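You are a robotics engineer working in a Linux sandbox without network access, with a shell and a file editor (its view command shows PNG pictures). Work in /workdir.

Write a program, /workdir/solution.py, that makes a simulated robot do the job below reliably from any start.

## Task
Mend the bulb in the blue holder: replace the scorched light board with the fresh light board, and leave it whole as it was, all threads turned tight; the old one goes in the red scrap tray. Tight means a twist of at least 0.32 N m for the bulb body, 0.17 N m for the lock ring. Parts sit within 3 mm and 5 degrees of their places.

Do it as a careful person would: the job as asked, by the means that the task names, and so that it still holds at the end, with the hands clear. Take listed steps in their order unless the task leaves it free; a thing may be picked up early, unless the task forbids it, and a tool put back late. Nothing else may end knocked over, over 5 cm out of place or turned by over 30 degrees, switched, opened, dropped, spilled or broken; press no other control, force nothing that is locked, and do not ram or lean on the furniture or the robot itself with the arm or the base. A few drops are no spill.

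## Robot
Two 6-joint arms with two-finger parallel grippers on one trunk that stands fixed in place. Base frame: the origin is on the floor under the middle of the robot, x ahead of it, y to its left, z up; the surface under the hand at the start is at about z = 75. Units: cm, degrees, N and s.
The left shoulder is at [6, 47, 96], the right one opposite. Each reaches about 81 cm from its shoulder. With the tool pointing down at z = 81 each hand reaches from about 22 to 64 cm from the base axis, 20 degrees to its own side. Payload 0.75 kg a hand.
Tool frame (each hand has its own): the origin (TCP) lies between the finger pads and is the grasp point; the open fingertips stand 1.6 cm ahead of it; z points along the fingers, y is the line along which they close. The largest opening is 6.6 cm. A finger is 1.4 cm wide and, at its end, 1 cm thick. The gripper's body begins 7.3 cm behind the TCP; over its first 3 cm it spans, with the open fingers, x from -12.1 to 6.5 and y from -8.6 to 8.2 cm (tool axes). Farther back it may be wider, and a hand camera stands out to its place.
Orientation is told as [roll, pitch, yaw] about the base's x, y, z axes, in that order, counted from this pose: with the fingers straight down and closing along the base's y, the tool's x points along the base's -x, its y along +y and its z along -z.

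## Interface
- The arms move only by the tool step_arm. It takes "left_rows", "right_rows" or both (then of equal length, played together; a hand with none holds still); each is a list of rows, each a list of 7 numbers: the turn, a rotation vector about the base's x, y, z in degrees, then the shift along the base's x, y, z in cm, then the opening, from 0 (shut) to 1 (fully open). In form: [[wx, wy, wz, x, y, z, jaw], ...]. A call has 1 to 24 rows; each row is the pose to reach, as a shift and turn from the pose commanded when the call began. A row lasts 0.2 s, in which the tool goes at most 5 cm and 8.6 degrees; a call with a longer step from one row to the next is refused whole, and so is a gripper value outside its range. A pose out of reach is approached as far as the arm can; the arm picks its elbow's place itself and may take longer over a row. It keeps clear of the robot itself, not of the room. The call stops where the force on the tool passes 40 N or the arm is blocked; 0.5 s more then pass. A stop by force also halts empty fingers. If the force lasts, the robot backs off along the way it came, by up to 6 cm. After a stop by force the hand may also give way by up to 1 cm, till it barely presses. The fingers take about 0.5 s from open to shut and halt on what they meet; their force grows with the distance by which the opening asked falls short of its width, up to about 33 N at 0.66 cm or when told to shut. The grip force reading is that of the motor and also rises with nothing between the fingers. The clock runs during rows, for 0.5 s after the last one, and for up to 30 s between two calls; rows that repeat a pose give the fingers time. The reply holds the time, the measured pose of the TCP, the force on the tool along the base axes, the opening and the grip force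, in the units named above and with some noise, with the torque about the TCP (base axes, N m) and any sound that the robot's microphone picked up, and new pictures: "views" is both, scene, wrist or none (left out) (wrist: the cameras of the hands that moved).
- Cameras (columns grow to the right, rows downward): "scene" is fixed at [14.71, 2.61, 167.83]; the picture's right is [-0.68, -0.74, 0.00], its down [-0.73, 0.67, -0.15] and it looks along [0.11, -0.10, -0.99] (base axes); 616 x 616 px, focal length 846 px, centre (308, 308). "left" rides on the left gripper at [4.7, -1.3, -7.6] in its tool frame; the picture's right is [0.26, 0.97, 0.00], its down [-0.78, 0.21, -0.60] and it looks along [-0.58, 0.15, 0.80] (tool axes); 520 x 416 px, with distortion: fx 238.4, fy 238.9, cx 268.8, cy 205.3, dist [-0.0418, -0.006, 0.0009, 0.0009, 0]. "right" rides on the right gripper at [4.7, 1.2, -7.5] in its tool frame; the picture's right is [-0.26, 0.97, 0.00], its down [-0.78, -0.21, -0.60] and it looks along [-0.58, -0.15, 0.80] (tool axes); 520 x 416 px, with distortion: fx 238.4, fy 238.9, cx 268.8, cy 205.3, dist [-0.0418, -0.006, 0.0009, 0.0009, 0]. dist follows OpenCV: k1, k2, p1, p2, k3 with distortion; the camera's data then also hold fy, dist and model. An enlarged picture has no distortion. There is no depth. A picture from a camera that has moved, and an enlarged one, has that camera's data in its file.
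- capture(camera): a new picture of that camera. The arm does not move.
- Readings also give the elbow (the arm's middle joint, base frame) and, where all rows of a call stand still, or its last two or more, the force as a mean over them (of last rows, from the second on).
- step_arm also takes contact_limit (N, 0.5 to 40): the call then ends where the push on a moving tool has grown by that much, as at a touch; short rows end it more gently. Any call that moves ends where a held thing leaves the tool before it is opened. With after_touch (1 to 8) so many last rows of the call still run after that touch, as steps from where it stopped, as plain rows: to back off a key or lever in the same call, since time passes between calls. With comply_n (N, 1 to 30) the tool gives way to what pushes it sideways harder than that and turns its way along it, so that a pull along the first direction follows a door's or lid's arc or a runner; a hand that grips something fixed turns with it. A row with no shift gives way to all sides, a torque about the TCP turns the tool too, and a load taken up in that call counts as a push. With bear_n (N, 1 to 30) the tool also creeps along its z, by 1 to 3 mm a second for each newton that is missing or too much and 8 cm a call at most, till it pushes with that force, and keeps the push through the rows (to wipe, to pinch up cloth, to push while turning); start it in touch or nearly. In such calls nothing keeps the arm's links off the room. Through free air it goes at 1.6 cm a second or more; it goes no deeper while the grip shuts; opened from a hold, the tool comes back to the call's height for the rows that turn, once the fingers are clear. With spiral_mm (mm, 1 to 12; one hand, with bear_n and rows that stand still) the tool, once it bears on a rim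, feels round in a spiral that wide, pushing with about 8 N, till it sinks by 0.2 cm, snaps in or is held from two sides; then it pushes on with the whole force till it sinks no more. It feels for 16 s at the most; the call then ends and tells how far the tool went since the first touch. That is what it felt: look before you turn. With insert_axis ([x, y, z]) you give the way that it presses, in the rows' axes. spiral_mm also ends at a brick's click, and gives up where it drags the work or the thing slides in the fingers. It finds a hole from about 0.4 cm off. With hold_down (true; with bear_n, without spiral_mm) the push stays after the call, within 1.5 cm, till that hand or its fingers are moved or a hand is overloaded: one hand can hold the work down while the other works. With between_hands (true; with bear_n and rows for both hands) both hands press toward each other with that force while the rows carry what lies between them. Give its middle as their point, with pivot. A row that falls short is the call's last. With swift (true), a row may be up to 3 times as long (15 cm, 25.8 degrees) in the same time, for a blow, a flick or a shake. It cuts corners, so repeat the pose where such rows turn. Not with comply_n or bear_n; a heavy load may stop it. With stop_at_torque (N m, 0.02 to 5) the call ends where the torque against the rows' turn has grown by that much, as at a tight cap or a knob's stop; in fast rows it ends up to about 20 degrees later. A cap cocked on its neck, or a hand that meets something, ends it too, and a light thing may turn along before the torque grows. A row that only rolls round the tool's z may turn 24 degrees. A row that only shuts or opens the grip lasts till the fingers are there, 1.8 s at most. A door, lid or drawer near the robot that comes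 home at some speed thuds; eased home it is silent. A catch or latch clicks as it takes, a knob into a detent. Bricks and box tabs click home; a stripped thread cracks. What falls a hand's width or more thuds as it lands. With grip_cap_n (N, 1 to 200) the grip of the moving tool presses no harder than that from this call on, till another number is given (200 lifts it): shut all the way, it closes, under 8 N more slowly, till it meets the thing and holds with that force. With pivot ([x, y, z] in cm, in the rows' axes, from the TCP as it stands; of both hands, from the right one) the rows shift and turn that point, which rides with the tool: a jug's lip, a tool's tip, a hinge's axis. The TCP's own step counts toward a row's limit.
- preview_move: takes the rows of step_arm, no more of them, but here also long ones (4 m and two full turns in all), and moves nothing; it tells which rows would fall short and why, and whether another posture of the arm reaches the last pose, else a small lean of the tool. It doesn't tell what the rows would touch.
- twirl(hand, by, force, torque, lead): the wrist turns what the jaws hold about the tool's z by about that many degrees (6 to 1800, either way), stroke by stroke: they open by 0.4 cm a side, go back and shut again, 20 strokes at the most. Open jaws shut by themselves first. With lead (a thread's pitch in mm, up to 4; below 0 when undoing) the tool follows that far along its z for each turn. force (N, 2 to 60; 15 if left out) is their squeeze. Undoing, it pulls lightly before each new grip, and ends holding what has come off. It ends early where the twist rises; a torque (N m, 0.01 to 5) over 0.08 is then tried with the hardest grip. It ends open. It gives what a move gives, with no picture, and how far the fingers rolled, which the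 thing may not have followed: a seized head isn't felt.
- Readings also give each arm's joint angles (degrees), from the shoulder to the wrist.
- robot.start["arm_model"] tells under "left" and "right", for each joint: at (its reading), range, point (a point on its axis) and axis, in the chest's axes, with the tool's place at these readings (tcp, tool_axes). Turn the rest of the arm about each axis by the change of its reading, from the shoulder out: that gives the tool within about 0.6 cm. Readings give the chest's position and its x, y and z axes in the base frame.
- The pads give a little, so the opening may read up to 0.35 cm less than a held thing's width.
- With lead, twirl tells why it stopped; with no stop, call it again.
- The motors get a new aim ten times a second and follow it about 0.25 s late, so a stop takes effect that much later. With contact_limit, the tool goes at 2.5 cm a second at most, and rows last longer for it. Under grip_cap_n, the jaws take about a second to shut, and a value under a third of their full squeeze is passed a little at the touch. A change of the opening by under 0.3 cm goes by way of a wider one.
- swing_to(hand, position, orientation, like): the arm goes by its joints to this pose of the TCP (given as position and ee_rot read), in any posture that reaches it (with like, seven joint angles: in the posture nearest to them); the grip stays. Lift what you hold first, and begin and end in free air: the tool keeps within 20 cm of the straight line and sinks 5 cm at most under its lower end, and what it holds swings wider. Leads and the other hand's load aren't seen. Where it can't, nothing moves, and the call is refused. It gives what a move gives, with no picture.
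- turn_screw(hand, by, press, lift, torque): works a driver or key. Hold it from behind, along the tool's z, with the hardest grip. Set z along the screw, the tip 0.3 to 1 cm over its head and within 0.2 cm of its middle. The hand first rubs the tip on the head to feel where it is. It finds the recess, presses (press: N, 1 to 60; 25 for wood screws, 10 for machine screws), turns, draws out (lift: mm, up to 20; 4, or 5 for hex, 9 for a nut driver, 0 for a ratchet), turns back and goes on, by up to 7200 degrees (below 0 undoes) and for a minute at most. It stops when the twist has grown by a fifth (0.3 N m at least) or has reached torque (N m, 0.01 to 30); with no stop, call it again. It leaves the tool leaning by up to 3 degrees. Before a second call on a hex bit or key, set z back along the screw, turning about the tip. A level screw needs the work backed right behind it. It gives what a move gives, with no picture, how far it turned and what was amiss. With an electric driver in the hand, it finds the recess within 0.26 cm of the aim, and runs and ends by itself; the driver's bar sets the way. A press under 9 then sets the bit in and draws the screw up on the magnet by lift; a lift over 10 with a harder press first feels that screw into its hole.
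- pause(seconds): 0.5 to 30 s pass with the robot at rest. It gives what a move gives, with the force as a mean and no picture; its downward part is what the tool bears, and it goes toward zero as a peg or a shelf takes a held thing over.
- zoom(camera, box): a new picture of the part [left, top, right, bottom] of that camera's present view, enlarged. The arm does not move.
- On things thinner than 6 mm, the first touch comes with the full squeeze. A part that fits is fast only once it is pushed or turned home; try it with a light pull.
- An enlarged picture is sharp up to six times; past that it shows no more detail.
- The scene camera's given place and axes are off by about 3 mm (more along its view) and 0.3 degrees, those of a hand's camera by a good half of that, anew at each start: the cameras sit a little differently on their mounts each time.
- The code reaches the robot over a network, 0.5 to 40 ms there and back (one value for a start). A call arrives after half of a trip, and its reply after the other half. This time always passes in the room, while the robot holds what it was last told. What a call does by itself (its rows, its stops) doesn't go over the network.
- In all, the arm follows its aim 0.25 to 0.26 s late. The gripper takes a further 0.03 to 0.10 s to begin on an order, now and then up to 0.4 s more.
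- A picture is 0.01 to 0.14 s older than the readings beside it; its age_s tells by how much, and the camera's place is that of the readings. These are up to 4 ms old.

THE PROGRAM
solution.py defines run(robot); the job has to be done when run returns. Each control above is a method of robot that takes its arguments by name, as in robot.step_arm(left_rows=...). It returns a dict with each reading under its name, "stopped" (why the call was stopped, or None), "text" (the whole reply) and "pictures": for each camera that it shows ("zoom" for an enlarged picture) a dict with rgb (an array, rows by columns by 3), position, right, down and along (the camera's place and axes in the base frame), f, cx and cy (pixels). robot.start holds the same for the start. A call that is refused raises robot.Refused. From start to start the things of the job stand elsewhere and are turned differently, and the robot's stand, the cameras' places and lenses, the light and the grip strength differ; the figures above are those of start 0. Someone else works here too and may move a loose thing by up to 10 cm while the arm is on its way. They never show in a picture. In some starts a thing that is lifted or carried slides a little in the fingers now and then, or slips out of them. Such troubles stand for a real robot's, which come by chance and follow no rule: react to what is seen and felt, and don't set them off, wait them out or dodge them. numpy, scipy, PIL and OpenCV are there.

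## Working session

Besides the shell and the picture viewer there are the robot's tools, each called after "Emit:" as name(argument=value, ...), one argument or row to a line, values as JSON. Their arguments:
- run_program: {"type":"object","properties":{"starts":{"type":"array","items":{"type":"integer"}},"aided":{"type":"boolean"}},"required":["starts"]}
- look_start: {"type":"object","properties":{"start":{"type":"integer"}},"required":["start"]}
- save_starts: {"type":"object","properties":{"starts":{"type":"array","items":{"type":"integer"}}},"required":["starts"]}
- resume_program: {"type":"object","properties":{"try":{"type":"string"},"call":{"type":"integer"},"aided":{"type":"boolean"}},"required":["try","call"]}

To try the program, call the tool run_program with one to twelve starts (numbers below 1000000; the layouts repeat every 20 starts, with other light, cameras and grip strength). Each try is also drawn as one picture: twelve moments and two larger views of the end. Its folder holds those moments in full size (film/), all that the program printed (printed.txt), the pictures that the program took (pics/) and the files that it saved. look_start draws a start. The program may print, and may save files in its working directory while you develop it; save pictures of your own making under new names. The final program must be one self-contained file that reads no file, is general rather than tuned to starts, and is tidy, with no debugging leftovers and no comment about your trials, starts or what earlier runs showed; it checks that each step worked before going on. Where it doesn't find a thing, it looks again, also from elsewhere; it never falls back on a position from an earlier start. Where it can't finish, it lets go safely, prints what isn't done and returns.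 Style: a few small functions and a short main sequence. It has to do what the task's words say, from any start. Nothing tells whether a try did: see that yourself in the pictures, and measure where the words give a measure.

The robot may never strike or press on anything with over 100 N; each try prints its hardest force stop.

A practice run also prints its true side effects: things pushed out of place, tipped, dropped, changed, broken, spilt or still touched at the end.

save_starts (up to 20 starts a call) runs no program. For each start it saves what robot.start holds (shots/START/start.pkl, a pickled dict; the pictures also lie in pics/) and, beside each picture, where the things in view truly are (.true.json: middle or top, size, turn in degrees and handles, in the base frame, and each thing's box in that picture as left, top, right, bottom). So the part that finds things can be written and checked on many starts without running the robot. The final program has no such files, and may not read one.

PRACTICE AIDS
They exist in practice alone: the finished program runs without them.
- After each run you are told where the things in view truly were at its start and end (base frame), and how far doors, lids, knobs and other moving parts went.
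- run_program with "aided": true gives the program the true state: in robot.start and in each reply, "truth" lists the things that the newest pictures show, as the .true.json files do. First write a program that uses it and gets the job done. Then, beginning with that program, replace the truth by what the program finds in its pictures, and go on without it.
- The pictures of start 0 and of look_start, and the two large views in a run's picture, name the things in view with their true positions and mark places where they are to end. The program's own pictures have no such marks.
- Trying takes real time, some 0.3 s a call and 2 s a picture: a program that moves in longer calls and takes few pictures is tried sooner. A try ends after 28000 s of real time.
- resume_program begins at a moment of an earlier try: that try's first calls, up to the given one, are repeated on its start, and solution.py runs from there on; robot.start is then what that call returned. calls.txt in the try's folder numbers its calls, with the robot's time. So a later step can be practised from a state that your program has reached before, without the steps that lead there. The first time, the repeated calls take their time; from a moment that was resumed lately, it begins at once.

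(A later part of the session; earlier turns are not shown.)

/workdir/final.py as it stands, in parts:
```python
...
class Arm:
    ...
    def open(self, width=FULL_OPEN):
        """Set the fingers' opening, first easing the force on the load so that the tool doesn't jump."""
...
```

Emit:
run_program(
  starts=[1000,1001,1002,1003,1004,1005,1006,1007,1008,1009],
)

```text
start 1000: the program ran to its end; ended at 397 s after 410 calls; force stops 0; side effects: none; picture: runs/046_start1000/film.png
truly, at the start (base frame, cm): bulb body middle [36.0, -4.5, 80.8], turned -90.0 degrees; fresh light board middle [33.1, -18.3, 76.1], turned 46.0 degrees; milky dome middle [36.0, -4.5, 86.6], turned -90.0 degrees; red scrap tray top [39.3, 11.3, 75.4], turned -108.0 degrees; red scrap tray middle [39.3, 11.3, 76.1], turned -108.0 degrees; spring stand iron plug middle [53.7, -14.0, 80.1], turned 90.0 degrees; short stand iron plug middle [53.7, -8.0, 80.1], turned 90.0 degrees; iron strip switch middle [53.6, -2.5, 78.1], turned to -12.0 degrees (shut -12.0, open 12.0); empty bulb housing middle [60.1, 22.8, 76.9], turned 71.0 degrees; worn green sponge middle [66.8, 3.8, 78.0]; spring stand iron cord middle [67.1, -4.8, 78.0]; teal sponge middle [69.7, 11.4, 78.3]; short stand iron cord middle [68.1, -6.3, 77.1]; flux brush middle [69.1, -8.9, 77.0], turned -85.0 degrees; bottle cap middle [76.6, 10.8, 91.3], turned -90.0 degrees
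truly, at the end (base frame, cm): bulb body middle [36.0, -4.5, 80.8], turned -90.0 degrees; fresh light board middle [36.0, -4.5, 85.0], turned 109.0 degrees; milky dome middle [36.0, -4.5, 86.6], turned -90.0 degrees; scorched light board middle [39.3, 10.9, 76.5], turned -69.0 degrees; red scrap tray top [39.5, 11.1, 75.4], turned -108.0 degrees; tweezers middle [52.9, 47.2, 75.5], turned 76.0 degrees; tweezer leaf middle [53.2, 45.9, 75.4], turned to -0.0 degrees (shut 0.0, open 4.0); driver chip middle [53.3, 58.0, 75.1], turned -50.0 degrees; red probe lead middle [55.5, 56.2, 75.3]; red scrap tray middle [39.5, 11.1, 76.1], turned -108.0 degrees; red test probe middle [59.4, 54.6, 75.5], turned 97.0 degrees; spring stand iron plug middle [53.7, -14.0, 80.1], turned 90.0 degrees
truly, parts that move: iron strip switch turns from -12 (shut) to 12 (open) degrees: -12 at the start, -12 to -12 on the way, -12 at the end; tweezer leaf turns from 0 (shut) to 4 (open) degrees: -0 at the start, -0 to -0 on the way, -0 at the end

start 1001: the program ran to its end; ended at 398 s after 411 calls; force stops 0; side effects: none; picture: runs/046_start1001/film.png
truly, at the start (base frame, cm): bulb body middle [36.0, 0.5, 80.8], turned -90.0 degrees; fresh light board middle [29.1, -9.0, 76.1], turned 176.0 degrees; milky dome middle [36.0, 0.5, 86.6], turned -90.0 degrees; red scrap tray top [32.4, 12.2, 75.4], turned -72.0 degrees; spring stand iron plug middle [53.7, -9.0, 80.1], turned 90.0 degrees; short stand iron plug middle [53.7, -3.0, 80.1], turned 90.0 degrees; red scrap tray middle [32.4, 12.2, 76.1], turned -72.0 degrees; iron strip switch middle [53.6, 2.5, 78.1], turned to -12.0 degrees (shut -12.0, open 12.0); spring stand iron cord middle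 [67.1, 0.2, 78.0]; short stand iron cord middle [68.1, -1.3, 77.1]; flux brush middle [69.1, -3.9, 77.0], turned -85.0 degrees; worn green sponge middle [66.8, 8.8, 78.0]
truly, at the end (base frame, cm): bulb body middle [36.0, 0.5, 80.8], turned -90.0 degrees; fresh light board middle [36.0, 0.5, 85.0], turned -38.0 degrees; milky dome middle [36.0, 0.5, 86.5], turned -90.0 degrees; scorched light board middle [32.6, 12.7, 76.5], turned -71.0 degrees; red scrap tray top [32.5, 12.6, 75.4], turned -72.0 degrees; red scrap tray middle [32.5, 12.6, 76.1], turned -72.0 degrees; empty bulb housing middle [60.0, 27.8, 76.9], turned 71.0 degrees
truly, parts that move: iron strip switch turns from -12 (shut) to 12 (open) degrees: -12 at the start, -12 to -12 on the way, -12 at the end; tweezer leaf turns from 0 (shut) to 4 (open) degrees: -0 at the start, -0 to -0 on the way, -0 at the end

start 1002: the program ran to its end; ended at 532 s after 552 calls; force stops 0; side effects: none; picture: runs/046_start1002/film.png
truly, at the start (base frame, cm): bulb body middle [41.0, 0.5, 80.8], turned -90.0 degrees; fresh light board middle [35.1, 12.9, 76.1], turned 75.0 degrees; milky dome middle [41.0, 0.5, 86.6], turned -90.0 degrees; red scrap tray top [49.4, 16.0, 75.4], turned -77.0 degrees; red scrap tray middle [49.4, 16.0, 76.1], turned -77.0 degrees; spring stand iron plug middle [58.7, -9.0, 80.1], turned 90.0 degrees; short stand iron plug middle [58.7, -3.0, 80.1], turned 90.0 degrees; iron strip switch middle [58.6, 2.5, 78.1], turned to -12.0 degrees (shut -12.0, open 12.0); empty bulb housing middle [65.0, 27.8, 76.9], turned 71.0 degrees
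truly, at the end (base frame, cm): bulb body middle [41.0, 0.5, 80.8], turned -90.0 degrees; fresh light board middle [41.0, 0.5, 85.0], turned 132.0 degrees; milky dome middle [41.0, 0.5, 86.6], turned -179.0 degrees; scorched light board middle [48.8, 15.7, 76.5], turned -91.0 degrees; red scrap tray top [48.9, 15.7, 75.4], turned -76.0 degrees; red scrap tray middle [48.9, 15.7, 76.1], turned -76.0 degrees
truly, parts that move: iron strip switch turns from -12 (shut) to 12 (open) degrees: -12 at the start, -12 to -12 on the way, -12 at the end

start 1003: the program ran to its end; ended at 384 s after 406 calls; force stops 0; side effects: none; picture: runs/046_start1003/film.png
truly, at the start (base frame, cm): bulb body middle [31.0, -4.5, 80.8], turned -90.0 degrees; fresh light board middle [33.5, -14.2, 76.1], turned 108.0 degrees; milky dome middle [31.0, -4.5, 86.6], turned -90.0 degrees; red scrap tray top [35.5, 10.0, 75.4], turned -97.0 degrees; spring stand iron plug middle [48.7, -14.0, 80.1], turned 90.0 degrees; short stand iron plug middle [48.7, -8.0, 80.1], turned 90.0 degrees; red scrap tray middle [35.5, 10.0, 76.1], turned -97.0 degrees; iron strip switch middle [48.6, -2.5, 78.1], turned to -12.0 degrees (shut -12.0, open 12.0); empty bulb housing middle [55.0, 22.8, 76.9], turned 71.0 degrees; spring stand iron cord middle [62.1, -4.8, 78.0]; short stand iron cord middle [63.1, -6.3, 77.1]; flux brush middle [64.1, -8.9, 77.0], turned -85.0 degrees; worn green sponge middle [61.8, 3.8, 78.0]
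truly, at the end (base frame, cm): bulb body middle [31.0, -4.5, 80.8], turned -90.0 degrees; fresh light board middle [31.0, -4.5, 85.0], turned -161.0 degrees; milky dome middle [31.0, -4.5, 86.6], turned -88.0 degrees; scorched light board middle [35.3, 8.4, 76.5], turned -86.0 degrees; red scrap tray top [35.2, 9.9, 75.4], turned -97.0 degrees; spring stand iron plug middle [48.7, -14.0, 80.1], turned 90.0 degrees; red test probe middle [54.4, 54.6, 75.5], turned 97.0 degrees; red scrap tray middle [35.2, 9.9, 76.1], turned -97.0 degrees; empty bulb housing middle [55.0, 22.8, 76.9], turned 71.0 degrees; desoldering pump middle [60.6, 32.5, 76.3], turned -173.0 degrees; short stand iron plug middle [48.7, -8.0, 80.1], turned 90.0 degrees
truly, parts that move: iron strip switch turns from -12 (shut) to 12 (open) degrees: -12 at the start, -12 to -12 on the way, -12 at the end

start 1004: the program ran to its end; ended at 400 s after 412 calls; force stops 0; side effects: none; picture: runs/046_start1004/film.png
truly, at the start (base frame, cm): bulb body middle [36.0, 0.5, 80.8], turned -90.0 degrees; fresh light board middle [35.4, -10.9, 76.1], turned -175.0 degrees; milky dome middle [36.0, 0.5, 86.6], turned -90.0 degrees; red scrap tray top [30.6, 15.4, 75.4], turned -105.0 degrees; red scrap tray middle [30.6, 15.4, 76.1], turned -105.0 degrees; spring stand iron plug middle [53.7, -9.0, 80.1], turned 90.0 degrees; short stand iron plug middle [53.7, -3.0, 80.1], turned 90.0 degrees; iron strip switch middle [53.6, 2.5, 78.1], turned to -12.0 degrees (shut -12.0, open 12.0)
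truly, at the end (base frame, cm): bulb body middle [36.0, 0.5, 80.8], turned -90.0 degrees; fresh light board middle [36.0, 0.5, 85.0], turned -69.0 degrees; milky dome middle [36.0, 0.5, 86.6], turned 9.0 degrees; scorched light board middle [30.4, 14.8, 76.5], turned -44.0 degrees; red scrap tray top [30.5, 14.6, 75.4], turned -104.0 degrees; red scrap tray middle [30.5, 14.6, 76.1], turned -104.0 degrees; tweezers middle [52.9, 52.2, 75.5], turned 76.0 degrees; tweezer leaf middle [53.2, 50.9, 75.4], turned to -0.0 degrees (shut 0.0, open 4.0); empty bulb housing middle [60.1, 27.8, 76.9], turned 71.0 degrees; red probe lead middle [55.5, 61.2, 75.3]
truly, parts that move: iron strip switch turns from -12 (shut) to 12 (open) degrees: -12 at the start, -12 to -12 on the way, -12 at the end; tweezer leaf turns from 0 (shut) to 4 (open) degrees: -0 at the start, -0 to -0 on the way, -0 at the end

start 1005: the program ran to its end; ended at 410 s after 417 calls; force stops 0; side effects: none; picture: runs/046_start1005/film.png
truly, at the start (base frame, cm): bulb body middle [36.0, -4.5, 80.8], turned -90.0 degrees; fresh light board middle [35.7, -14.9, 76.1], turned 31.0 degrees; milky dome middle [36.0, -4.5, 86.6], turned -90.0 degrees; red scrap tray top [35.1, 14.6, 75.4], turned -64.0 degrees; red scrap tray middle [35.1, 14.6, 76.1], turned -64.0 degrees; spring stand iron plug middle [53.7, -14.0, 80.1], turned 90.0 degrees; short stand iron plug middle [53.7, -8.0, 80.1], turned 90.0 degrees; iron strip switch middle [53.6, -2.5, 78.1], turned to -12.0 degrees (shut -12.0, open 12.0)
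truly, at the end (base frame, cm): bulb body middle [36.0, -4.5, 80.8], turned -90.0 degrees; fresh light board middle [36.0, -4.5, 85.0], turned 138.0 degrees; milky dome middle [36.0, -4.5, 86.6], turned 1.0 degrees; scorched light board middle [35.6, 14.7, 76.5], turned -101.0 degrees; red scrap tray top [35.6, 14.9, 75.4], turned -64.0 degrees; red scrap tray middle [35.6, 14.9, 76.1], turned -64.0 degrees; red test probe middle [59.4, 54.6, 75.5], turned 97.0 degrees
truly, parts that move: iron strip switch turns from -12 (shut) to 12 (open) degrees: -12 at the start, -12 to -12 on the way, -12 at the end

start 1006: the program ran to its end; ended at 456 s after 474 calls; force stops 0; side effects: none; picture: runs/046_start1006/film.png
truly, at the start (base frame, cm): fresh light board middle [45.5, -20.4, 76.1], turned -33.0 degrees; milky dome middle [46.0, -4.5, 86.6], turned -90.0 degrees; red scrap tray top [43.9, 11.6, 75.4], turned -75.0 degrees; red scrap tray middle [43.9, 11.6, 76.1], turned -75.0 degrees; iron strip switch middle [63.6, -2.5, 78.1], turned to -12.0 degrees (shut -12.0, open 12.0); short stand iron plug middle [63.7, -8.0, 80.1], turned 90.0 degrees; spring stand iron plug middle [63.7, -14.0, 80.1], turned 90.0 degrees
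truly, at the end (base frame, cm): bulb body middle [46.0, -4.5, 80.8], turned -90.0 degrees; fresh light board middle [46.0, -4.5, 85.0], turned -21.0 degrees; milky dome middle [46.0, -4.5, 86.6], turned -92.0 degrees; scorched light board middle [44.0, 12.1, 76.5], turned 4.0 degrees; red scrap tray top [43.9, 12.1, 75.4], turned -75.0 degrees; red scrap tray middle [43.9, 12.1, 76.1], turned -75.0 degrees; tweezers middle [62.9, 47.2, 75.5], turned 76.0 degrees
truly, parts that move: iron strip switch turns from -12 (shut) to 12 (open) degrees: -12 at the start, -12 to -12 on the way, -12 at the end; tweezer leaf turns from 0 (shut) to 4 (open) degrees: -0 at the start, -0 to -0 on the way, -0 at the end

start 1007: the program ran to its end; ended at 462 s after 481 calls; force stops 0; side effects: none; picture: runs/046_start1007/film.png
truly, at the start (base frame, cm): bulb body middle [46.0, -4.5, 80.8], turned -90.0 degrees; fresh light board middle [46.9, -18.6, 76.1], turned 16.0 degrees; milky dome middle [46.0, -4.5, 86.6], turned -90.0 degrees; red scrap tray top [42.9, 12.1, 75.4], turned -55.0 degrees; red scrap tray middle [42.9, 12.1, 76.1], turned -55.0 degrees; spring stand iron plug middle [63.7, -14.0, 80.1], turned 90.0 degrees; short stand iron plug middle [63.7, -8.0, 80.1], turned 90.0 degrees; iron strip switch middle [63.6, -2.5, 78.1], turned to -12.0 degrees (shut -12.0, open 12.0)
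truly, at the end (base frame, cm): bulb body middle [46.0, -4.5, 80.8], turned -90.0 degrees; fresh light board middle [46.0, -4.5, 85.0], turned 28.0 degrees; milky dome middle [46.0, -4.5, 86.6], turned -9.0 degrees; scorched light board middle [43.0, 11.9, 76.5], turned -8.0 degrees; red scrap tray top [43.0, 12.0, 75.4], turned -55.0 degrees; red scrap tray middle [43.0, 12.0, 76.1], turned -55.0 degrees
truly, parts that move: iron strip switch turns from -12 (shut) to 12 (open) degrees: -12 at the start, -12 to -12 on the way, -12 at the end

start 1008: the program ran to its end; ended at 367 s after 395 calls; force stops 0; side effects: none; picture: runs/046_start1008/film.png
truly, at the start (base frame, cm): bulb body middle [36.0, -9.5, 80.8], turned -90.0 degrees; fresh light board middle [44.6, -9.2, 76.1], turned 28.0 degrees; milky dome middle [36.0, -9.5, 86.6], turned -90.0 degrees; red scrap tray top [36.6, 2.6, 75.4], turned -14.0 degrees; red scrap tray middle [36.6, 2.6, 76.1], turned -14.0 degrees; iron strip switch middle [53.6, -7.5, 78.1], turned to -12.0 degrees (shut -12.0, open 12.0); spring stand iron plug middle [53.7, -19.0, 80.1], turned 90.0 degrees; short stand iron plug middle [53.7, -13.0, 80.1], turned 90.0 degrees; empty bulb housing middle [60.1, 17.8, 76.9], turned 71.0 degrees; worn green sponge middle [66.8, -1.2, 78.0]; teal sponge middle [69.7, 6.4, 78.3]; desoldering pump middle [65.6, 27.5, 76.3], turned -173.0 degrees; bottle cap middle [76.6, 5.8, 91.3], turned -90.0 degrees; spring stand iron cord middle [67.1, -9.8, 78.0]; tweezers middle [52.9, 42.2, 75.5], turned 76.0 degrees; tweezer leaf middle [53.2, 40.9, 75.4], turned to -0.0 degrees (shut 0.0, open 4.0)
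truly, at the end (base frame, cm): bulb body middle [36.0, -9.5, 80.8], turned -90.0 degrees; fresh light board middle [36.0, -9.5, 85.0], turned 34.0 degrees; milky dome middle [36.0, -9.5, 86.6], turned -90.0 degrees; scorched light board middle [36.8, 2.8, 76.5], turned -93.0 degrees; red scrap tray top [36.8, 2.9, 75.4], turned -14.0 degrees; tweezers middle [52.9, 42.2, 75.5], turned 76.0 degrees; tweezer leaf middle [53.2, 40.9, 75.4], turned to -0.0 degrees (shut 0.0, open 4.0); spring stand iron plug middle [53.7, -19.0, 80.1], turned 90.0 degrees; red probe lead middle [55.5, 51.2, 75.3]; red test probe middle [59.4, 49.6, 75.5], turned 97.0 degrees; short stand iron plug middle [53.7, -13.0, 80.1], turned 90.0 degrees
truly, parts that move: iron strip switch turns from -12 (shut) to 12 (open) degrees: -12 at the start, -12 to -12 on the way, -12 at the end; tweezer leaf turns from 0 (shut) to 4 (open) degrees: -0 at the start, -0 to -0 on the way, -0 at the end

start 1009: the program ran to its end; ended at 377 s after 386 calls; force stops 0; side effects: none; picture: runs/046_start1009/film.png
truly, at the start (base frame, cm): bulb body middle [36.0, 0.5, 80.8], turned -90.0 degrees; fresh light board middle [31.9, -14.2, 76.1], turned 42.0 degrees; milky dome middle [36.0, 0.5, 86.6], turned -90.0 degrees; red scrap tray top [42.8, 16.4, 75.4], turned -90.0 degrees; red scrap tray middle [42.8, 16.4, 76.1], turned -90.0 degrees; spring stand iron plug middle [53.7, -9.0, 80.1], turned 90.0 degrees; short stand iron plug middle [53.7, -3.0, 80.1], turned 90.0 degrees; iron strip switch middle [53.6, 2.5, 78.1], turned to -12.0 degrees (shut -12.0, open 12.0); empty bulb housing middle [60.0, 27.8, 76.9], turned 71.0 degrees; worn green sponge middle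 [66.8, 8.8, 78.0]; teal sponge middle [69.7, 16.4, 78.3]; bottle cap middle [76.6, 15.8, 91.3], turned -90.0 degrees; spring stand iron cord middle [67.1, 0.2, 78.0]; desoldering pump middle [65.6, 37.5, 76.3], turned -173.0 degrees; alcohol bottle middle [76.6, 15.8, 84.0], turned -90.0 degrees; short stand iron cord middle [68.1, -1.3, 77.1]
truly, at the end (base frame, cm): bulb body middle [36.0, 0.5, 80.8], turned -90.0 degrees; fresh light board middle [36.0, 0.5, 85.0], turned 69.0 degrees; milky dome middle [36.0, 0.5, 86.6], turned 1.0 degrees; scorched light board middle [42.7, 16.0, 76.5], turned -63.0 degrees; red scrap tray top [42.8, 16.0, 75.4], turned -90.0 degrees; tweezers middle [52.9, 52.2, 75.5], turned 76.0 degrees; tweezer leaf middle [53.1, 50.9, 75.4], turned to -0.0 degrees (shut 0.0, open 4.0); red scrap tray middle [42.8, 16.0, 76.1], turned -90.0 degrees; driver chip middle [53.3, 63.0, 75.1], turned -50.0 degrees; empty bulb housing middle [60.0, 27.8, 76.9], turned 71.0 degrees; red probe lead middle [55.5, 61.2, 75.3]
truly, parts that move: iron strip switch turns from -12 (shut) to 12 (open) degrees: -12 at the start, -12 to -12 on the way, -12 at the end; tweezer leaf turns from 0 (shut) to 4 (open) degrees: -0 at the start, -0 to -0 on the way, -0 at the end
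```

View /workdir/runs/046_start1002/film.png

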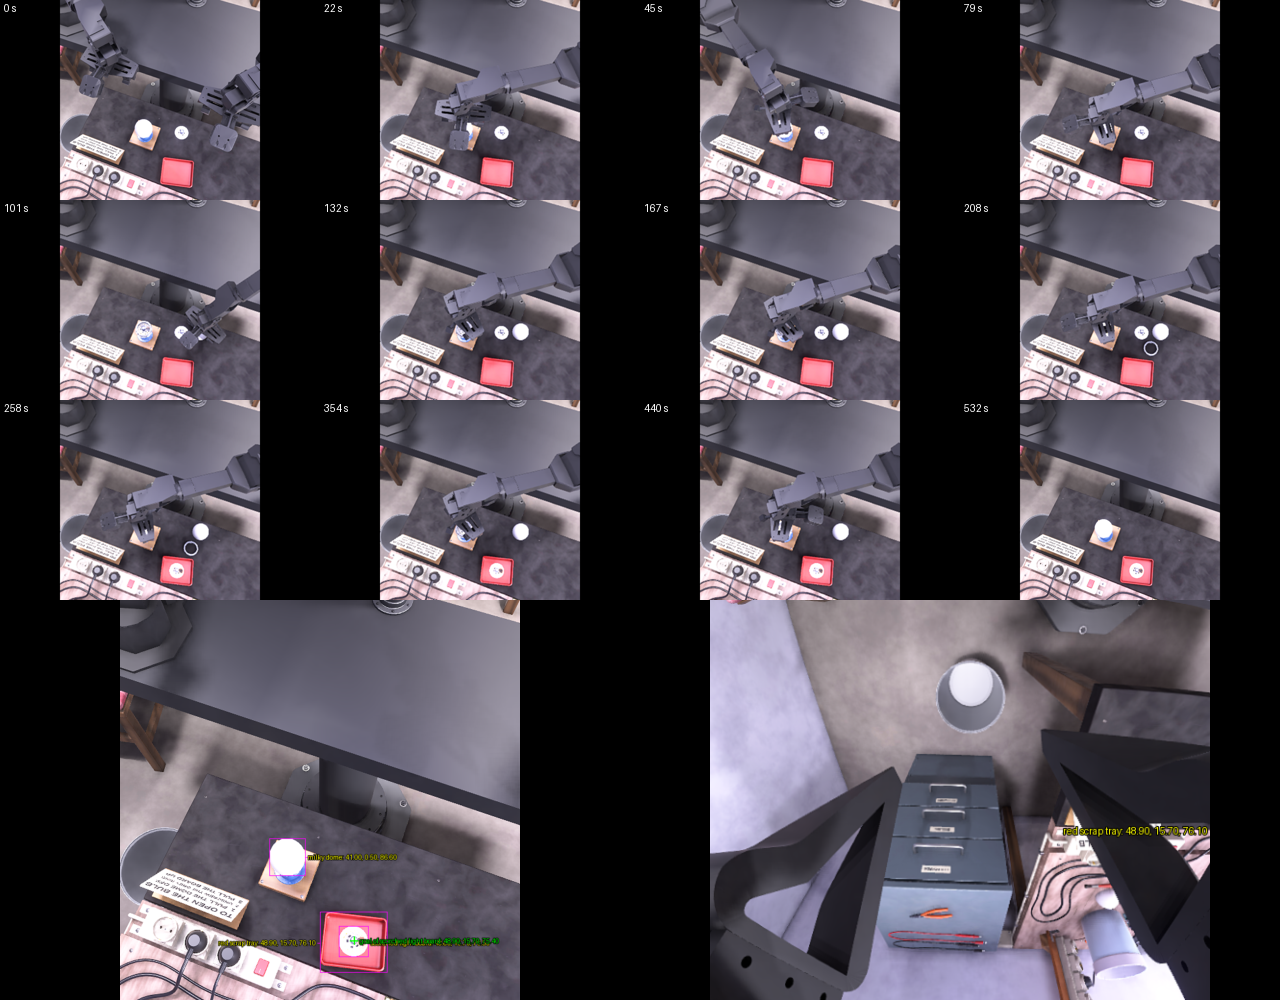

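```bash
cd /workdir && ls runs/046_start1002 runs/046_start1002/film; wc -c runs/046_*/printed.txt; head -c 1500 runs/046_start1002/calls.txt; echo; grep -i -E 'thud|crack|pop|left the tool|stopped' runs/046_*/calls.txt | cut -c1-220 | head -40
```

```text
runs/046_start1002:
calls.txt
film
film.png
pics
printed.txt
solution.py

runs/046_start1002/film:
00_0s.png
01_22s.png
02_45s.png
03_79s.png
04_101s.png
05_132s.png
06_167s.png
07_208s.png
08_258s.png
09_354s.png
10_440s.png
11_532s.png
0 runs/046_start1000/printed.txt
0 runs/046_start1001/printed.txt
0 runs/046_start1002/printed.txt
0 runs/046_start1003/printed.txt
0 runs/046_start1004/printed.txt
0 runs/046_start1005/printed.txt
0 runs/046_start1006/printed.txt
0 runs/046_start1007/printed.txt
0 runs/046_start1008/printed.txt
0 runs/046_start1009/printed.txt
0 total
1 1.2 s step_arm
2 3.6 s step_arm
3 4.3 s swing_to
4 5.5 s step_arm
5 8.7 s step_arm
6 9.4 s swing_to
7 9.4 s zoom
8 9.5 s zoom
9 9.9 s zoom
10 10.3 s zoom
11 10.7 s zoom
12 11.0 s zoom
13 11.5 s zoom
14 11.9 s zoom
15 12.0 s zoom
16 12.0 s zoom
17 12.2 s zoom
18 12.2 s zoom
19 12.3 s zoom
20 16.5 s step_arm
21 16.6 s zoom
22 17.5 s step_arm
23 17.5 s zoom
24 19.6 s step_arm
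25 20.4 s step_arm
26 20.5 s zoom
27 22.0 s step_arm
28 22.7 s step_arm
29 22.7 s zoom
30 25.3 s step_arm
31 26.0 s step_arm
32 26.1 s zoom
33 27.6 s step_arm
34 28.4 s step_arm
35 28.4 s zoom
36 30.6 s step_arm
37 34.8 s step_arm
38 38.9 s step_arm
39 39.0 s zoom
40 39.9 s step_arm
41 39.9 s zoom
42 42.0 s step_arm
43 42.8 s step_arm
44 42.8 s zoom
45 44.4 s step_arm
46 45.1 s step_arm
47 45.2 s zoom
48 47.5 s step_arm
49 48.4 s step_arm
50 48.5 s zoom
51 50.1 s step_arm
52 50.8 s step_arm
53 50.9 s zoom
54 53.2 s step_arm
55 57.4 s step_arm
56 61.5 s step_arm
57 62.9 s step_arm
58 63.6 s step_arm
59 64.3 s step_arm
60 65.1 s step_arm
61 65.8 s step_arm
62 66.7 s step_arm
63 67.4 s step_arm
64 68.2 s step_arm
65 68.9 s step_arm
66 70.2 s step_arm
67 71.0 s step_arm
68 72.4 s step_arm
69 73.1 s step_arm
70 73.2 s zoom
71 74.0 s step_arm
72 74.7 s step_arm
73 75.5 s step_arm
74 76.3 s step_arm
75 77.0 s step_arm
76 77.8 s step_arm
77 78.5 s step_arm
78 79.2 s step_arm
79 80.0 s step_arm
80 80.7 s step_arm
81 81.5 s step_arm
82 82.8 s step_arm
83 83.5 s step_arm
84 84.4 s step_arm
85 85.1 s step_arm
86 85.8
```

```bash
cd /workdir && python3 - <<'E'
L=[l.split() for l in open('runs/046_start1002/calls.txt')]
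prev=0; out=[]
for n,t,_,name in [l[:4] for l in L]:
    t=float(t); d=t-prev; prev=t
    if int(n)>225: out.append(('%s@%.0f:'%(n,t) if name=='zoom' or d>2.5 else '')+('Z' if name=='zoom' else 'S' if name=='swing_to' else '[%.1f]'%d if d>2.5 else '.'))
print(' '.join(out))
E
ls runs/046_start1002/pics | grep png | tr '\n' ' '; cat dev/show.py
```

```text
. . . . . . . . . . . . 238@237:Z . . . . 243@242:Z . 245@244:Z . . . . . . . . . . . . . 259@257:Z 260@257:Z . 262@258:Z 263@258:Z . . . . . . . . . . 274@267:Z 275@268:Z . . 278@271:Z . 280@272:Z . . . . . . . . . . . . 293@286:Z 294@286:Z . . 297@288:Z 298@288:Z . . . . . . . . . . . 310@298:Z . . . . . . . . . . 321@311:[4.5] . . . . . . . . . . . . . . . . . . . . . . . . . . . . . . . . . . . 357@344:[4.2] S 359@344:Z 360@344:Z 361@345:Z 362@345:Z 363@345:Z 364@345:Z 365@345:Z 366@345:Z 367@350:[4.6] 368@350:Z 369@350:Z 370@353:[2.6] . . . . 375@356:Z . . . . . . . . . . . . . . 390@372:[4.6] . . . . . . 397@381:[3.9] . . 400@383:Z . . . . . . . . . 410@396:[4.6] . . . . . . . . . 420@404:Z 421@404:Z . . 424@406:Z 425@406:Z . . . . . . . . . . . . 438@417:Z . . . . . . . . . . . 450@431:[5.3] . . . . . 456@440:[4.0] . . . . 461@443:Z . . . . . . . . 470@455:[5.4] . . . . . . . 478@465:[3.9] . . 481@467:Z . . . . . . . . . . . . . . . . . . . . . 503@490:[4.2] S . 506@497:[4.2] 507@497:Z 508@497:Z 509@500:[2.6] . 511@501:Z . 513@502:Z . . . . . . . . . . . . . 527@516:Z 528@516:Z . 530@518:Z 531@518:Z . . . . . . . . . . 542@527:Z 543@527:Z 544@531:[4.5] 545@531:Z 546@532:Z 547@532:Z 548@532:Z 549@532:Z 550@532:Z 551@532:Z 552@532:Z
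000_left.png 000_right.png 000_scene.png 008_zoom.png 009_zoom.png 010_zoom.png 011_zoom.png 012_zoom.png 014_zoom.png 015_zoom.png 016_zoom.png 017_zoom.png 018_zoom.png 019_zoom.png 020_zoom.png 021_zoom.png 024_zoom.png 026_zoom.png 029_zoom.png 033_zoom.png 036_zoom.png 040_zoom.png 045_zoom.png 048_zoom.png 051_zoom.png 055_zoom.png 058_zoom.png 062_zoom.png 082_zoom.png 107_zoom.png 128_zoom.png 153_zoom.png 181_zoom.png 210_zoom.png 235_zoom.png 252_zoom.png 253_zoom.png 270_zoom.png 275_zoom.png 277_zoom.png 292_zoom.png 293_zoom.png 295_zoom.png 297_zoom.png 308_zoom.png 309_zoom.png 312_zoom.png 315_zoom.png 328_zoom.png 329_zoom.png 333_zoom.png 334_zoom.png 346_zoom.png 398_zoom.png 399_zoom.png 400_zoom.png 401_zoom.png 402_zoom.png 403_zoom.png 404_zoom.png 405_zoom.png 407_zoom.png 408_zoom.png 415_zoom.png 441_zoom.png 462_zoom.png 463_zoom.png 466_zoom.png 467_zoom.png 481_zoom.png 505_zoom.png 526_zoom.png 553_zoom.png 554_zoom.png 557_zoom.png 559_zoom.png 573_zoom.png 574_zoom.png 577_zoom.png 578_zoom.png 589_zoom.png 590_zoom.png 592_zoom.png 593_zoom.png 594_zoom.png 595_zoom.png 596_zoom.png 597_zoom.png 598_zoom.png 599_zoom.png import sys,pickle
exec(open('/workdir/final.py').read())
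def mkview(L,e):
    png=next(x['png'] for x in L if x['n']==e['n'] and x['png'] is not None)
    rgb=cv2.imdecode(png,1); c=e['camera']
    v=View(dict(rgb=rgb,position=c[:3,3],right=c[:3,0],down=c[:3,1],along=c[:3,2],f=e['focal'][0],fy=e['focal'][1],cx=e['centre'][0],cy=e['centre'][1]))
    v.blind=np.unpackbits(e['blind'])[:rgb.shape[0]*rgb.shape[1]].reshape(rgb.shape[:2]); return v
def model_of(e):
    return {'dome':DOME.model,'lock ring':RING.model,'fresh board':BOARD,'scrap tray':TRAY.model,'bulb2':WHOLE_BULB[::2],'bulb3':WHOLE_BULB}.get(e['model']) or e.get('shapes')
def draw(v,model,frame,col=(255,0,0),im=None):
    im=v.rgb.copy() if im is None else im; hid=v.blind
    for sh,t in model:
        p,_=outline(v,frame,sh,hid); hid=hid|v.mask([place(frame,sh)])
        for x,y in v.project(place(frame,p))[::2]: cv2.circle(im,(int(x),int(y)),1,col,-1)
    return im
def sheet_of(ims,cols,out,h=416):
    ims=[cv2.resize(i,(int(h*1.25),h)) if i.shape[0]!=i.shape[1] else cv2.copyMakeBorder(cv2.resize(i,(h,h)),0,0,0,int(h*1.25)-h,0) for i in ims]
    ims+=[ims[0]*0]*(-len(ims)%cols)
    cv2.imwrite(out,np.vstack([np.hstack(ims[i:i+cols]) for i in range(0,len(ims),cols)])[...,::-1])
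if __name__=='__main__':
    L=pickle.load(open(f'/workdir/runs/{sys.argv[1]}/log.pkl','rb')); ims=[]
    for n in map(int,sys.argv[2:]):
        es=[e for e in L if e['n']==n]; v=mkview(L,es[0]); im=v.rgb.copy()
        for e in es: im=draw(mkview(L,e),model_of(e),e['fit'],im=im)
        cv2.putText(im,f"{n} {e['who']}",(5,20),0,.6,(0,255,0),2); ims.append(im)
    sheet_of(ims,min(3,len(ims)),'/workdir/pics/show.png')
```

```bash
cd /workdir && grep -l "go on tight" runs/0[34]*/log.txt; echo; grep -c . /dev/null; ls -d runs/03[0-9]_* runs/04[0-5]_* | wc -l; grep -n "go on tight" runs/044_start315/log.txt; python3 - <<'E'
import re
L=open('/workdir/runs/044_start315/log.txt').read().split('\n')
i=next(k for k,l in enumerate(L) if 'go on tight' in l)
j=max(k for k in range(i) if 'screw_on' in L[k])
for l in L[j:i+45]: print(re.sub(r' +',' ',l)[:200])
E
```

```text
runs/044_start315/log.txt

0
85
158:403   392  MISHAP the lock ring doesn't go on tight
333 330 > screw_on 
333 330 > fetch right lock ring
336 333 < locate lock ring = [ 28.31 -15.28 74.87] t0.1 [0.9 0.85] TRUE [ 28.4 -15.4 75. ] t0 y34.0 (0)
338 335 < locate lock ring = [ 28.34 -15.32 74.99] t0.2 [0.86 0.89] TRUE [ 28.4 -15.4 75. ] t0 y34.0 (0)
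345 340 lower [[ 28.34 -15.32 76.84] t0.0 10] True 7 8.55:2 8.06:2 7.67:3 7.43:3 7.23:3 7.06:2 6.91:3 | tool [ 28.29 -15.33 76.91] t0.1 tw1 F[-0.3 0.7 2.7] Mz0.06 w6.62 
346 342 grip moved [-0.06 -0.09 -0.13 -0.33 0.23 0.09]
351 349 < check_load right = None held [-0.12 -0.01 -0.1 0.14 0.45 -0. ] [0.97, 0.63, 0.72] -> [35.64 0.71 88.16] t1.1 TRUE [35.8 0.6 88.2] t1 y-174.0 (0)
352 349 < realign right = None [-0.09 -0.11 -0.04] [1. 0.98]
354 350 < check_load right = None held [-0.12 -0.01 -0.09 0.6 0.48 0. ] [0.93, 0.93, 0.55] -> [35.92 0.68 86.75] t0.6 TRUE [36. 0.5 86.7] t2 y-175.0 (0)
355 350 < realign right = None [0.05 0.07 0.04] [1. 0.99]
360 355 lower [[35.95 0.72 85.76] t0.8 8] False 4 6.63:2 6.34:2 6.24:7 6.23:9 | tool [35.95 0.7 86.23] t0.7 tw149 F[3. 1.8 9.3] Mz0.01 w5.15 TRUE [36. 0.5 84.5] t0 y-174.0 (0)
361 356 roll 30 tool [35.98 0.67 86.21] t0.7 tw120 F[ 1. -0.2 10.3] Mz0.05 w5.15 TRUE [36. 0.5 84.4] t0 y157.0 (0) 
361 356 > tighten right
368 362 < realign right = None [ 0.04 -0. 0.03] [1. 0.98]
373 366 lower [[35.83 0.65 86.5 ] t0.0 10] True 5 7.81:3 7.23:3 7.04:3 6.70:2 6.31:2 | tool [35.82 0.6 86.31] t0.2 tw158 F[1.4 2.9 1.5] Mz-0.01 w6.60 
374 367 grip moved [-0.04 0.02 -0.18 0.14 -0.01 0.1 ]
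374 367 < take_hold right = None tool [35.78 0.62 86.13] t0.1 tw158 F[-4.1 -5.9 0.4] Mz-0.01 w5.05 TRUE [36. 0.5 84.4] t0 y157.0 (0)
376 371 STOP stopped in row 14 (right hand): the torque grew by the amount asked; the commanded pose is now 
376 371 roll 300 tool [35.85 0.69 86.06] t0.1 tw-8 F[0.3 1.4 0.3] Mz-0.29 w5.05 TRUE [36. 0.5 84.4] t0 y-9.0 (0) 
377 372 roll 8 tool [35.84 0.7 86.06] t0.1 tw-11 F[-2.2 -3.2 -1.3] Mz0.40 w5.05 TRUE [36. 0.5 84.4] t0 y-13.0 (0) 
378 373 roll 2 tool [35.84 0.7 86.06] t0.2 tw-14 F[4.3 4.6 0.5] Mz0.40 w5.05 TRUE [36. 0.5 84.4] t0 y-15.0 (0) 
379 374 roll 2 tool [35.84 0.7 86.05] t0.2 tw-16 F[3.2 5.1 1.9] Mz0.43 w5.05 TRUE [36. 0.5 84.4] t0 y-18.0 (0) 
380 374 roll 2 tool [35.84 0.7 86.05] t0.3 tw-19 F[3.9 4.2 1.7] Mz0.43 w5.05 TRUE [36. 0.5 84.4] t0 y-20.0 (0) 
381 375 roll 2 tool [35.84 0.7 86.05] t0.2 tw-21 F[3.6 4.3 0.6] Mz0.35 w5.05 TRUE [36. 0.5 84.4] t0 y-23.0 (0) 
382 376 roll 2 tool [35.84 0.7 86.05] t0.2 tw-24 F[4.1 4.5 1. ] Mz0.48 w5.05 TRUE [36. 0.5 84.4] t0 y-25.0 (0) 
383 377 roll 2 tool [35.84 0.69 86.05] t0.3 tw-26 F[3.4 3.5 2.4] Mz0.45 w5.05 TRUE [36. 0.5 84.4] t0 y-27.0 (0) 
384 377 roll 2 tool [35.84 0.69 86.05] t0.3 tw-28 F[-0.3 -3.3 0. ] Mz0.50 w5.05 TRUE [36. 0.5 84.4] t0 y-29.0 (0) 
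385 378 roll 2 tool [35.84 0.68 86.05] t0.3 tw-31 F[-0.2 -2.9 -1.1] Mz0.37 w5.05 TRUE [36. 0.5 84.4] t0 y-32.0 (0) 
386 379 roll 2 tool [35.84 0.68 86.05] t0.3 tw-34 F[ 0.4 -2.3 0. ] Mz0.40 w5.05 TRUE [36. 0.5 84.4] t0 y-35.0 (0) 
391 383 roll 2 tool [35.78 0.66 86.07] t0.7 tw-47 F[-1.8 -2.9 -0.7] Mz0.34 w5.06 TRUE [36. 0.5 84.4] t0 y-47.0 (0) 
392 383 roll 2 tool [35.76 0.66 86.08] t0.8 tw-49 F[-1.7 -3.9 -0.1] Mz0.39 w5.06 TRUE [36. 0.5 84.4] t0 y-49.0 (0) 
393 384 roll 2 tool [35.76 0.65 86.08] t0.7 tw-51 F[-5. -8.8 -3.5] Mz0.42 w5.06 TRUE [36. 0.5 84.4] t0 y-51.0 (0) 
394 385 roll 2 tool [35.75 0.65 86.08] t0.9 tw-54 F[-5. -7.2 -4.4] Mz0.36 w5.06 TRUE [36. 0.5 84.4] t0 y-54.0 (0) 
395 386 roll 2 tool [35.75 0.66 86.07] t0.8 tw-57 F[-0.4 -1.9 -1.7] Mz0.31 w5.06 TRUE [36. 0.5 84.4] t0 y-56.0 (0) 
397 387 roll 2 tool [35.74 0.66 86.07] t0.9 tw-62 F[-1.3 -5.2 -1.4] Mz0.35 w5.06 TRUE [36. 0.5 84.4] t0 y-61.0 (0) 
398 388 roll 2 tool [35.75 0.66 86.07] t1.2 tw-64 F[-1.9 -3.4 -3.9] Mz0.35 w5.06 TRUE [36. 0.5 84.4] t0 y-63.0 (0) 
399 389 roll 2 tool [35.75 0.66 86.07] t1.2 tw-67 F[-5.4 -9.6 -4.2] Mz0.39 w5.06 TRUE [36. 0.5 84.4] t0 y-66.0 (0) 
400 390 roll 2 tool [35.76 0.68 86.07] t1.2 tw-69 F[-5. -8.8 -3.3] Mz0.41 w5.06 TRUE [36. 0.5 84.4] t0 y-68.0 (0) 
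401 390 roll 2 tool [35.76 0.68 86.07] t1.2 tw-71 F[-4.1 -9.7 -3.1] Mz0.53 w5.04 TRUE [36. 0.5 84.4] t0 y-70.0 (0) 
402 391 roll 2 tool [35.76 0.69 86.07] t1.2 tw-73 F[ -5.6 -10.3 -2.7] Mz0.50 w5.04 TRUE [36. 0.5 84.4] t0 y-72.0 (0) 
403 392 roll 2 tool [35.75 0.69 86.07] t1.3 tw-76 F[ -5.4 -10.3 0. ] Mz0.59 w5.04 TRUE [36. 0.5 84.4] t0 y-75.0 (0) 
403 392 < tighten = False 
403 392 MISHAP the lock ring doesn't go on tight
403 392 > recover 
405 394 > screw_on 
405 394 > search lock ring
412 401 < locate lock ring = None [46.1 -7.23 75.03] t0.3 [0.22 0.47] TRUE [36. 0.5 84.4] t0 y-76.0 (-1)
413 401 < locate lock ring = None [ 46.27 -17.15 75.12] t0.3 [0.34 0.34] TRUE [36. 0.5 84.4] t0 y-76.0 (-2)
414 401 < locate lock ring = None [37.81 -1.29 75.06] t0.1 [0.15 0.49] TRUE [36. 0.5 84.4] t0 y-76.0 (0)
415 401 < locate lock ring = None [ 46.32 -13.93 75.14] t0.6 [0.3 0.32] TRUE [36. 0.5 84.4] t0 y-76.0 (-1)
416 401 < locate lock ring = None [21.25 32.17 74.99] t0.1 [0.09 0.04] TRUE [36. 0.5 84.4] t0 y-76.0 (-2)
418 406 < realign right = None [ 0.01 0.02 -0.03] [1. 0.98]
419 406 < on_bulb lock ring = [35.78 0.63 84.31] t1.1 fit [-0.05 -0.02 0.11 -0.89 0.58 -0. ] [0.92 0.91] TRUE [36. 0.5 84.4] t0 y-76.0 (0)
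419 406 < search = [35.78 0.63 84.31] t1.1 
419 406 > take_off right lock ring
423 410 < realign right = None [-0.01 0. 0.01] [1. 0.98]
429 415 lower [[35.83 0.65 86.5 ] t0.0 10] True 6 8.07:3 7.57:1 7.30:2 6.92:3 6.73:3 6.56:1 | tool [35.81 0.6 86.56] t0.6 tw-162 F[-2.8 -4. 1.3] Mz-0.05 w6.61 
430 417 < take_hold right = None tool [35.81 0.61 86.56] t0.7 tw-162 F[ -6.8 -10.2 2.2] Mz0.00 w5.06 TRUE [36. 0.5 84.4] t0 y-76.0 (0)
431 417 pull [4] False 1 6.60:-23 | tool [35.77 0.58 86.6 ] t0.8 tw-162 F[ -5.9 -8.7 -23.2] Mz-0.05 w5.07 TRUE [36. 0.5 84.4] t0 y-76.0 (0)
434 424 roll -300 tool [35.81 0.66 86.89] t0.9 tw158 F[ 0.8 3.2 -2. ] Mz-0.01 w5.06 TRUE [36. 0.5 84.6] t1 y-115.0 (0) 
437 426 pull [9] True 3 6.91:-4 7.16:-4 7.61:-2 | tool [35.89 0.8 87.61] t1.3 tw158 F[ 4.9 6.5 -2.2] Mz-0.02 w5.06 TRUE [36.1 0.7 85.3] t1 y-115.0 (0)
440 429 < check_load right = None held [ 0.02 -0.01 0.42 -0.68 0.68 -0. ] [0.94, 0.64, 0.58] -> [35.87 0.68 88. ] t1.0 TRUE [36.1 0.5 88. ] t1 y-126.0 (0)
441 429 < realign right = None [-0.04 -0. 0.02] [1. 0.99]
444 431 < check_load right = None held [ 0.03 0. 0.41 -0.73 1.19 0. ] [0.9, 0.58, 0.64] -> [35.85 0.59 86.59] t0.2 TRUE [36. 0.5 86.6] t2 y-126.0 (0)
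445 431 < realign right = None [-0.01 -0.04 -0.02] [1. 0.99]
452 437 settle 0.07 (-8 -2 -8|0.3) (17 22 29|0.7) (-12 -19 -31|0.3) (-1 -1 40|0.3) (10 21 35|0.7) (-3 -4 -26|0.4) (-7 -8 -7|0.2)
456 440 lower [[35.86 0.63 86.26] t1.4 8] False 4 7.10:2 6.75:4 6.75:7 6.75:8 | tool [35.9 0.66 86.75] t1.4 tw149 F[-0.7 -1.3 8.3] Mz0.02 w5.06 TRUE [36. 0.5 84.5] t0 y-125.0 (0)
457 442 roll 30 tool [35.89 0.69 86.72] t1.4 tw120 F[-0.9 -4.1 7. ] Mz0.05 w5.06 TRUE [36. 0.5 84.4] t0 y-155.0 (0) 
457 442 > tighten right
459 443 open moved [-0.01 -0.06 -0.24 -0.09 0.09 -0.5 ]
464 447 < realign right = None [0.05 0.01 0.04] [1. 0.99]
470 452 lower [[35.83 0.65 86.5 ] t0.0 10] True 6 7.78:2 7.43:3 7.05:3 6.87:2 6.61:2 6.52:3 | tool [35.8 0.72 86.52] t0.3 tw158 F[-0.6 0.9 2.9] Mz0.01 w6.57 
471 454 < take_hold right = None tool [35.84 0.66 86.46] t0.3 tw158 F[-2.1 -2.6 4.6] Mz0.01 w5.02 TRUE [36. 0.5 84.4] t0 y-155.0 (0)
473 460 roll 300 tool [35.85 0.67 86.33] t0.1 tw-141 F[0.8 0.7 6.8] Mz0.03 w5.02 TRUE [36. 0.5 84.3] t0 y-94.0 (0) 
482 470 < realign right = None [-0.02 0.01 0.05] [1. 0.98]
487 474 lower [[35.83 0.65 86.5 ] t0.0 10] True 5 8.05:2 7.49:2 6.97:2 6.72:1 6.51:1 | tool [35.81 0.73 86.51] t0.4 tw158 F[0.2 0.1 0.6] Mz0.00 w6.60 
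489 476 < take_hold right = None tool [35.89 0.67 86.46] t0.4 tw158 F[-2.9 -3.1 0.9] Mz0.00 w5.11 TRUE [36. 0.5 84.3] t0 y-118.0 (0)
491 482 roll 287 tool [35.86 0.66 86.36] t0.4 tw-128 F[-1.6 -1.8 4.6] Mz0.07 w5.11 TRUE [36. 0.5 84.2] t0 y-44.0 (0) 
503 494 < realign right = None [-0.01 0.01 0.04] [1. 0.99]
510 500 lower [[35.83 0.65 86.5 ] t0.0 10] True 7 7.82:2 7.37:3 7.14:2 6.92:2 6.67:2 6.61:2 6.29:2 | tool [35.77 0.62 86.29] t0.6 tw159 F[ 0. -1.9 1.6] Mz0.03 w6.59 
511 501 < take_hold right = None tool [35.86 0.62 86.27] t0.4 tw159 F[ 0. -1.2 3.5] Mz0.02 w5.01 TRUE [36. 0.5 84.2] t0 y-84.0 (0)
518 506 roll 2 tool [35.84 0.63 86.25] t0.3 tw123 F[-3. -4.7 2.6] Mz0.32 w5.01 TRUE [36. 0.5 84.2] t0 y-119.0 (0) 
519 507 roll 2 tool [35.84 0.63 86.25] t0.3 tw121 F[-3.4 -5.8 3.4] Mz0.37 w5.01 TRUE [36. 0.5 84.2] t0 y-121.0 (0) 
520 508 roll 2 tool [35.84 0.63 86.25] t0.3 tw118 F[-2. -4.2 3.6] Mz0.35 w5.01 TRUE [36. 0.5 84.2] t0 y-124.0 (0) 
521 508 roll 2 tool [35.84 0.63 86.25] t0.3 tw116 F[-3.1 -5.2 2.2] Mz0.32 w5.01 TRUE [36. 0.5 84.2] t0 y-126.0 (0) 
522 509 roll 2 tool [35.84 0.64 86.25] t0.4 tw116 F[-2.4 -5.3 2. ] Mz0.58 w5.01 TRUE [36. 0.5 84.2] t0 y-127.0 (0) 
523 510 roll 2 tool [35.82 0.65 86.24] t0.4 tw115 F[-2. -3.9 3.3] Mz0.98 w5.02 TRUE [36. 0.5 84.2] t0 y-127.0 (0) 
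```

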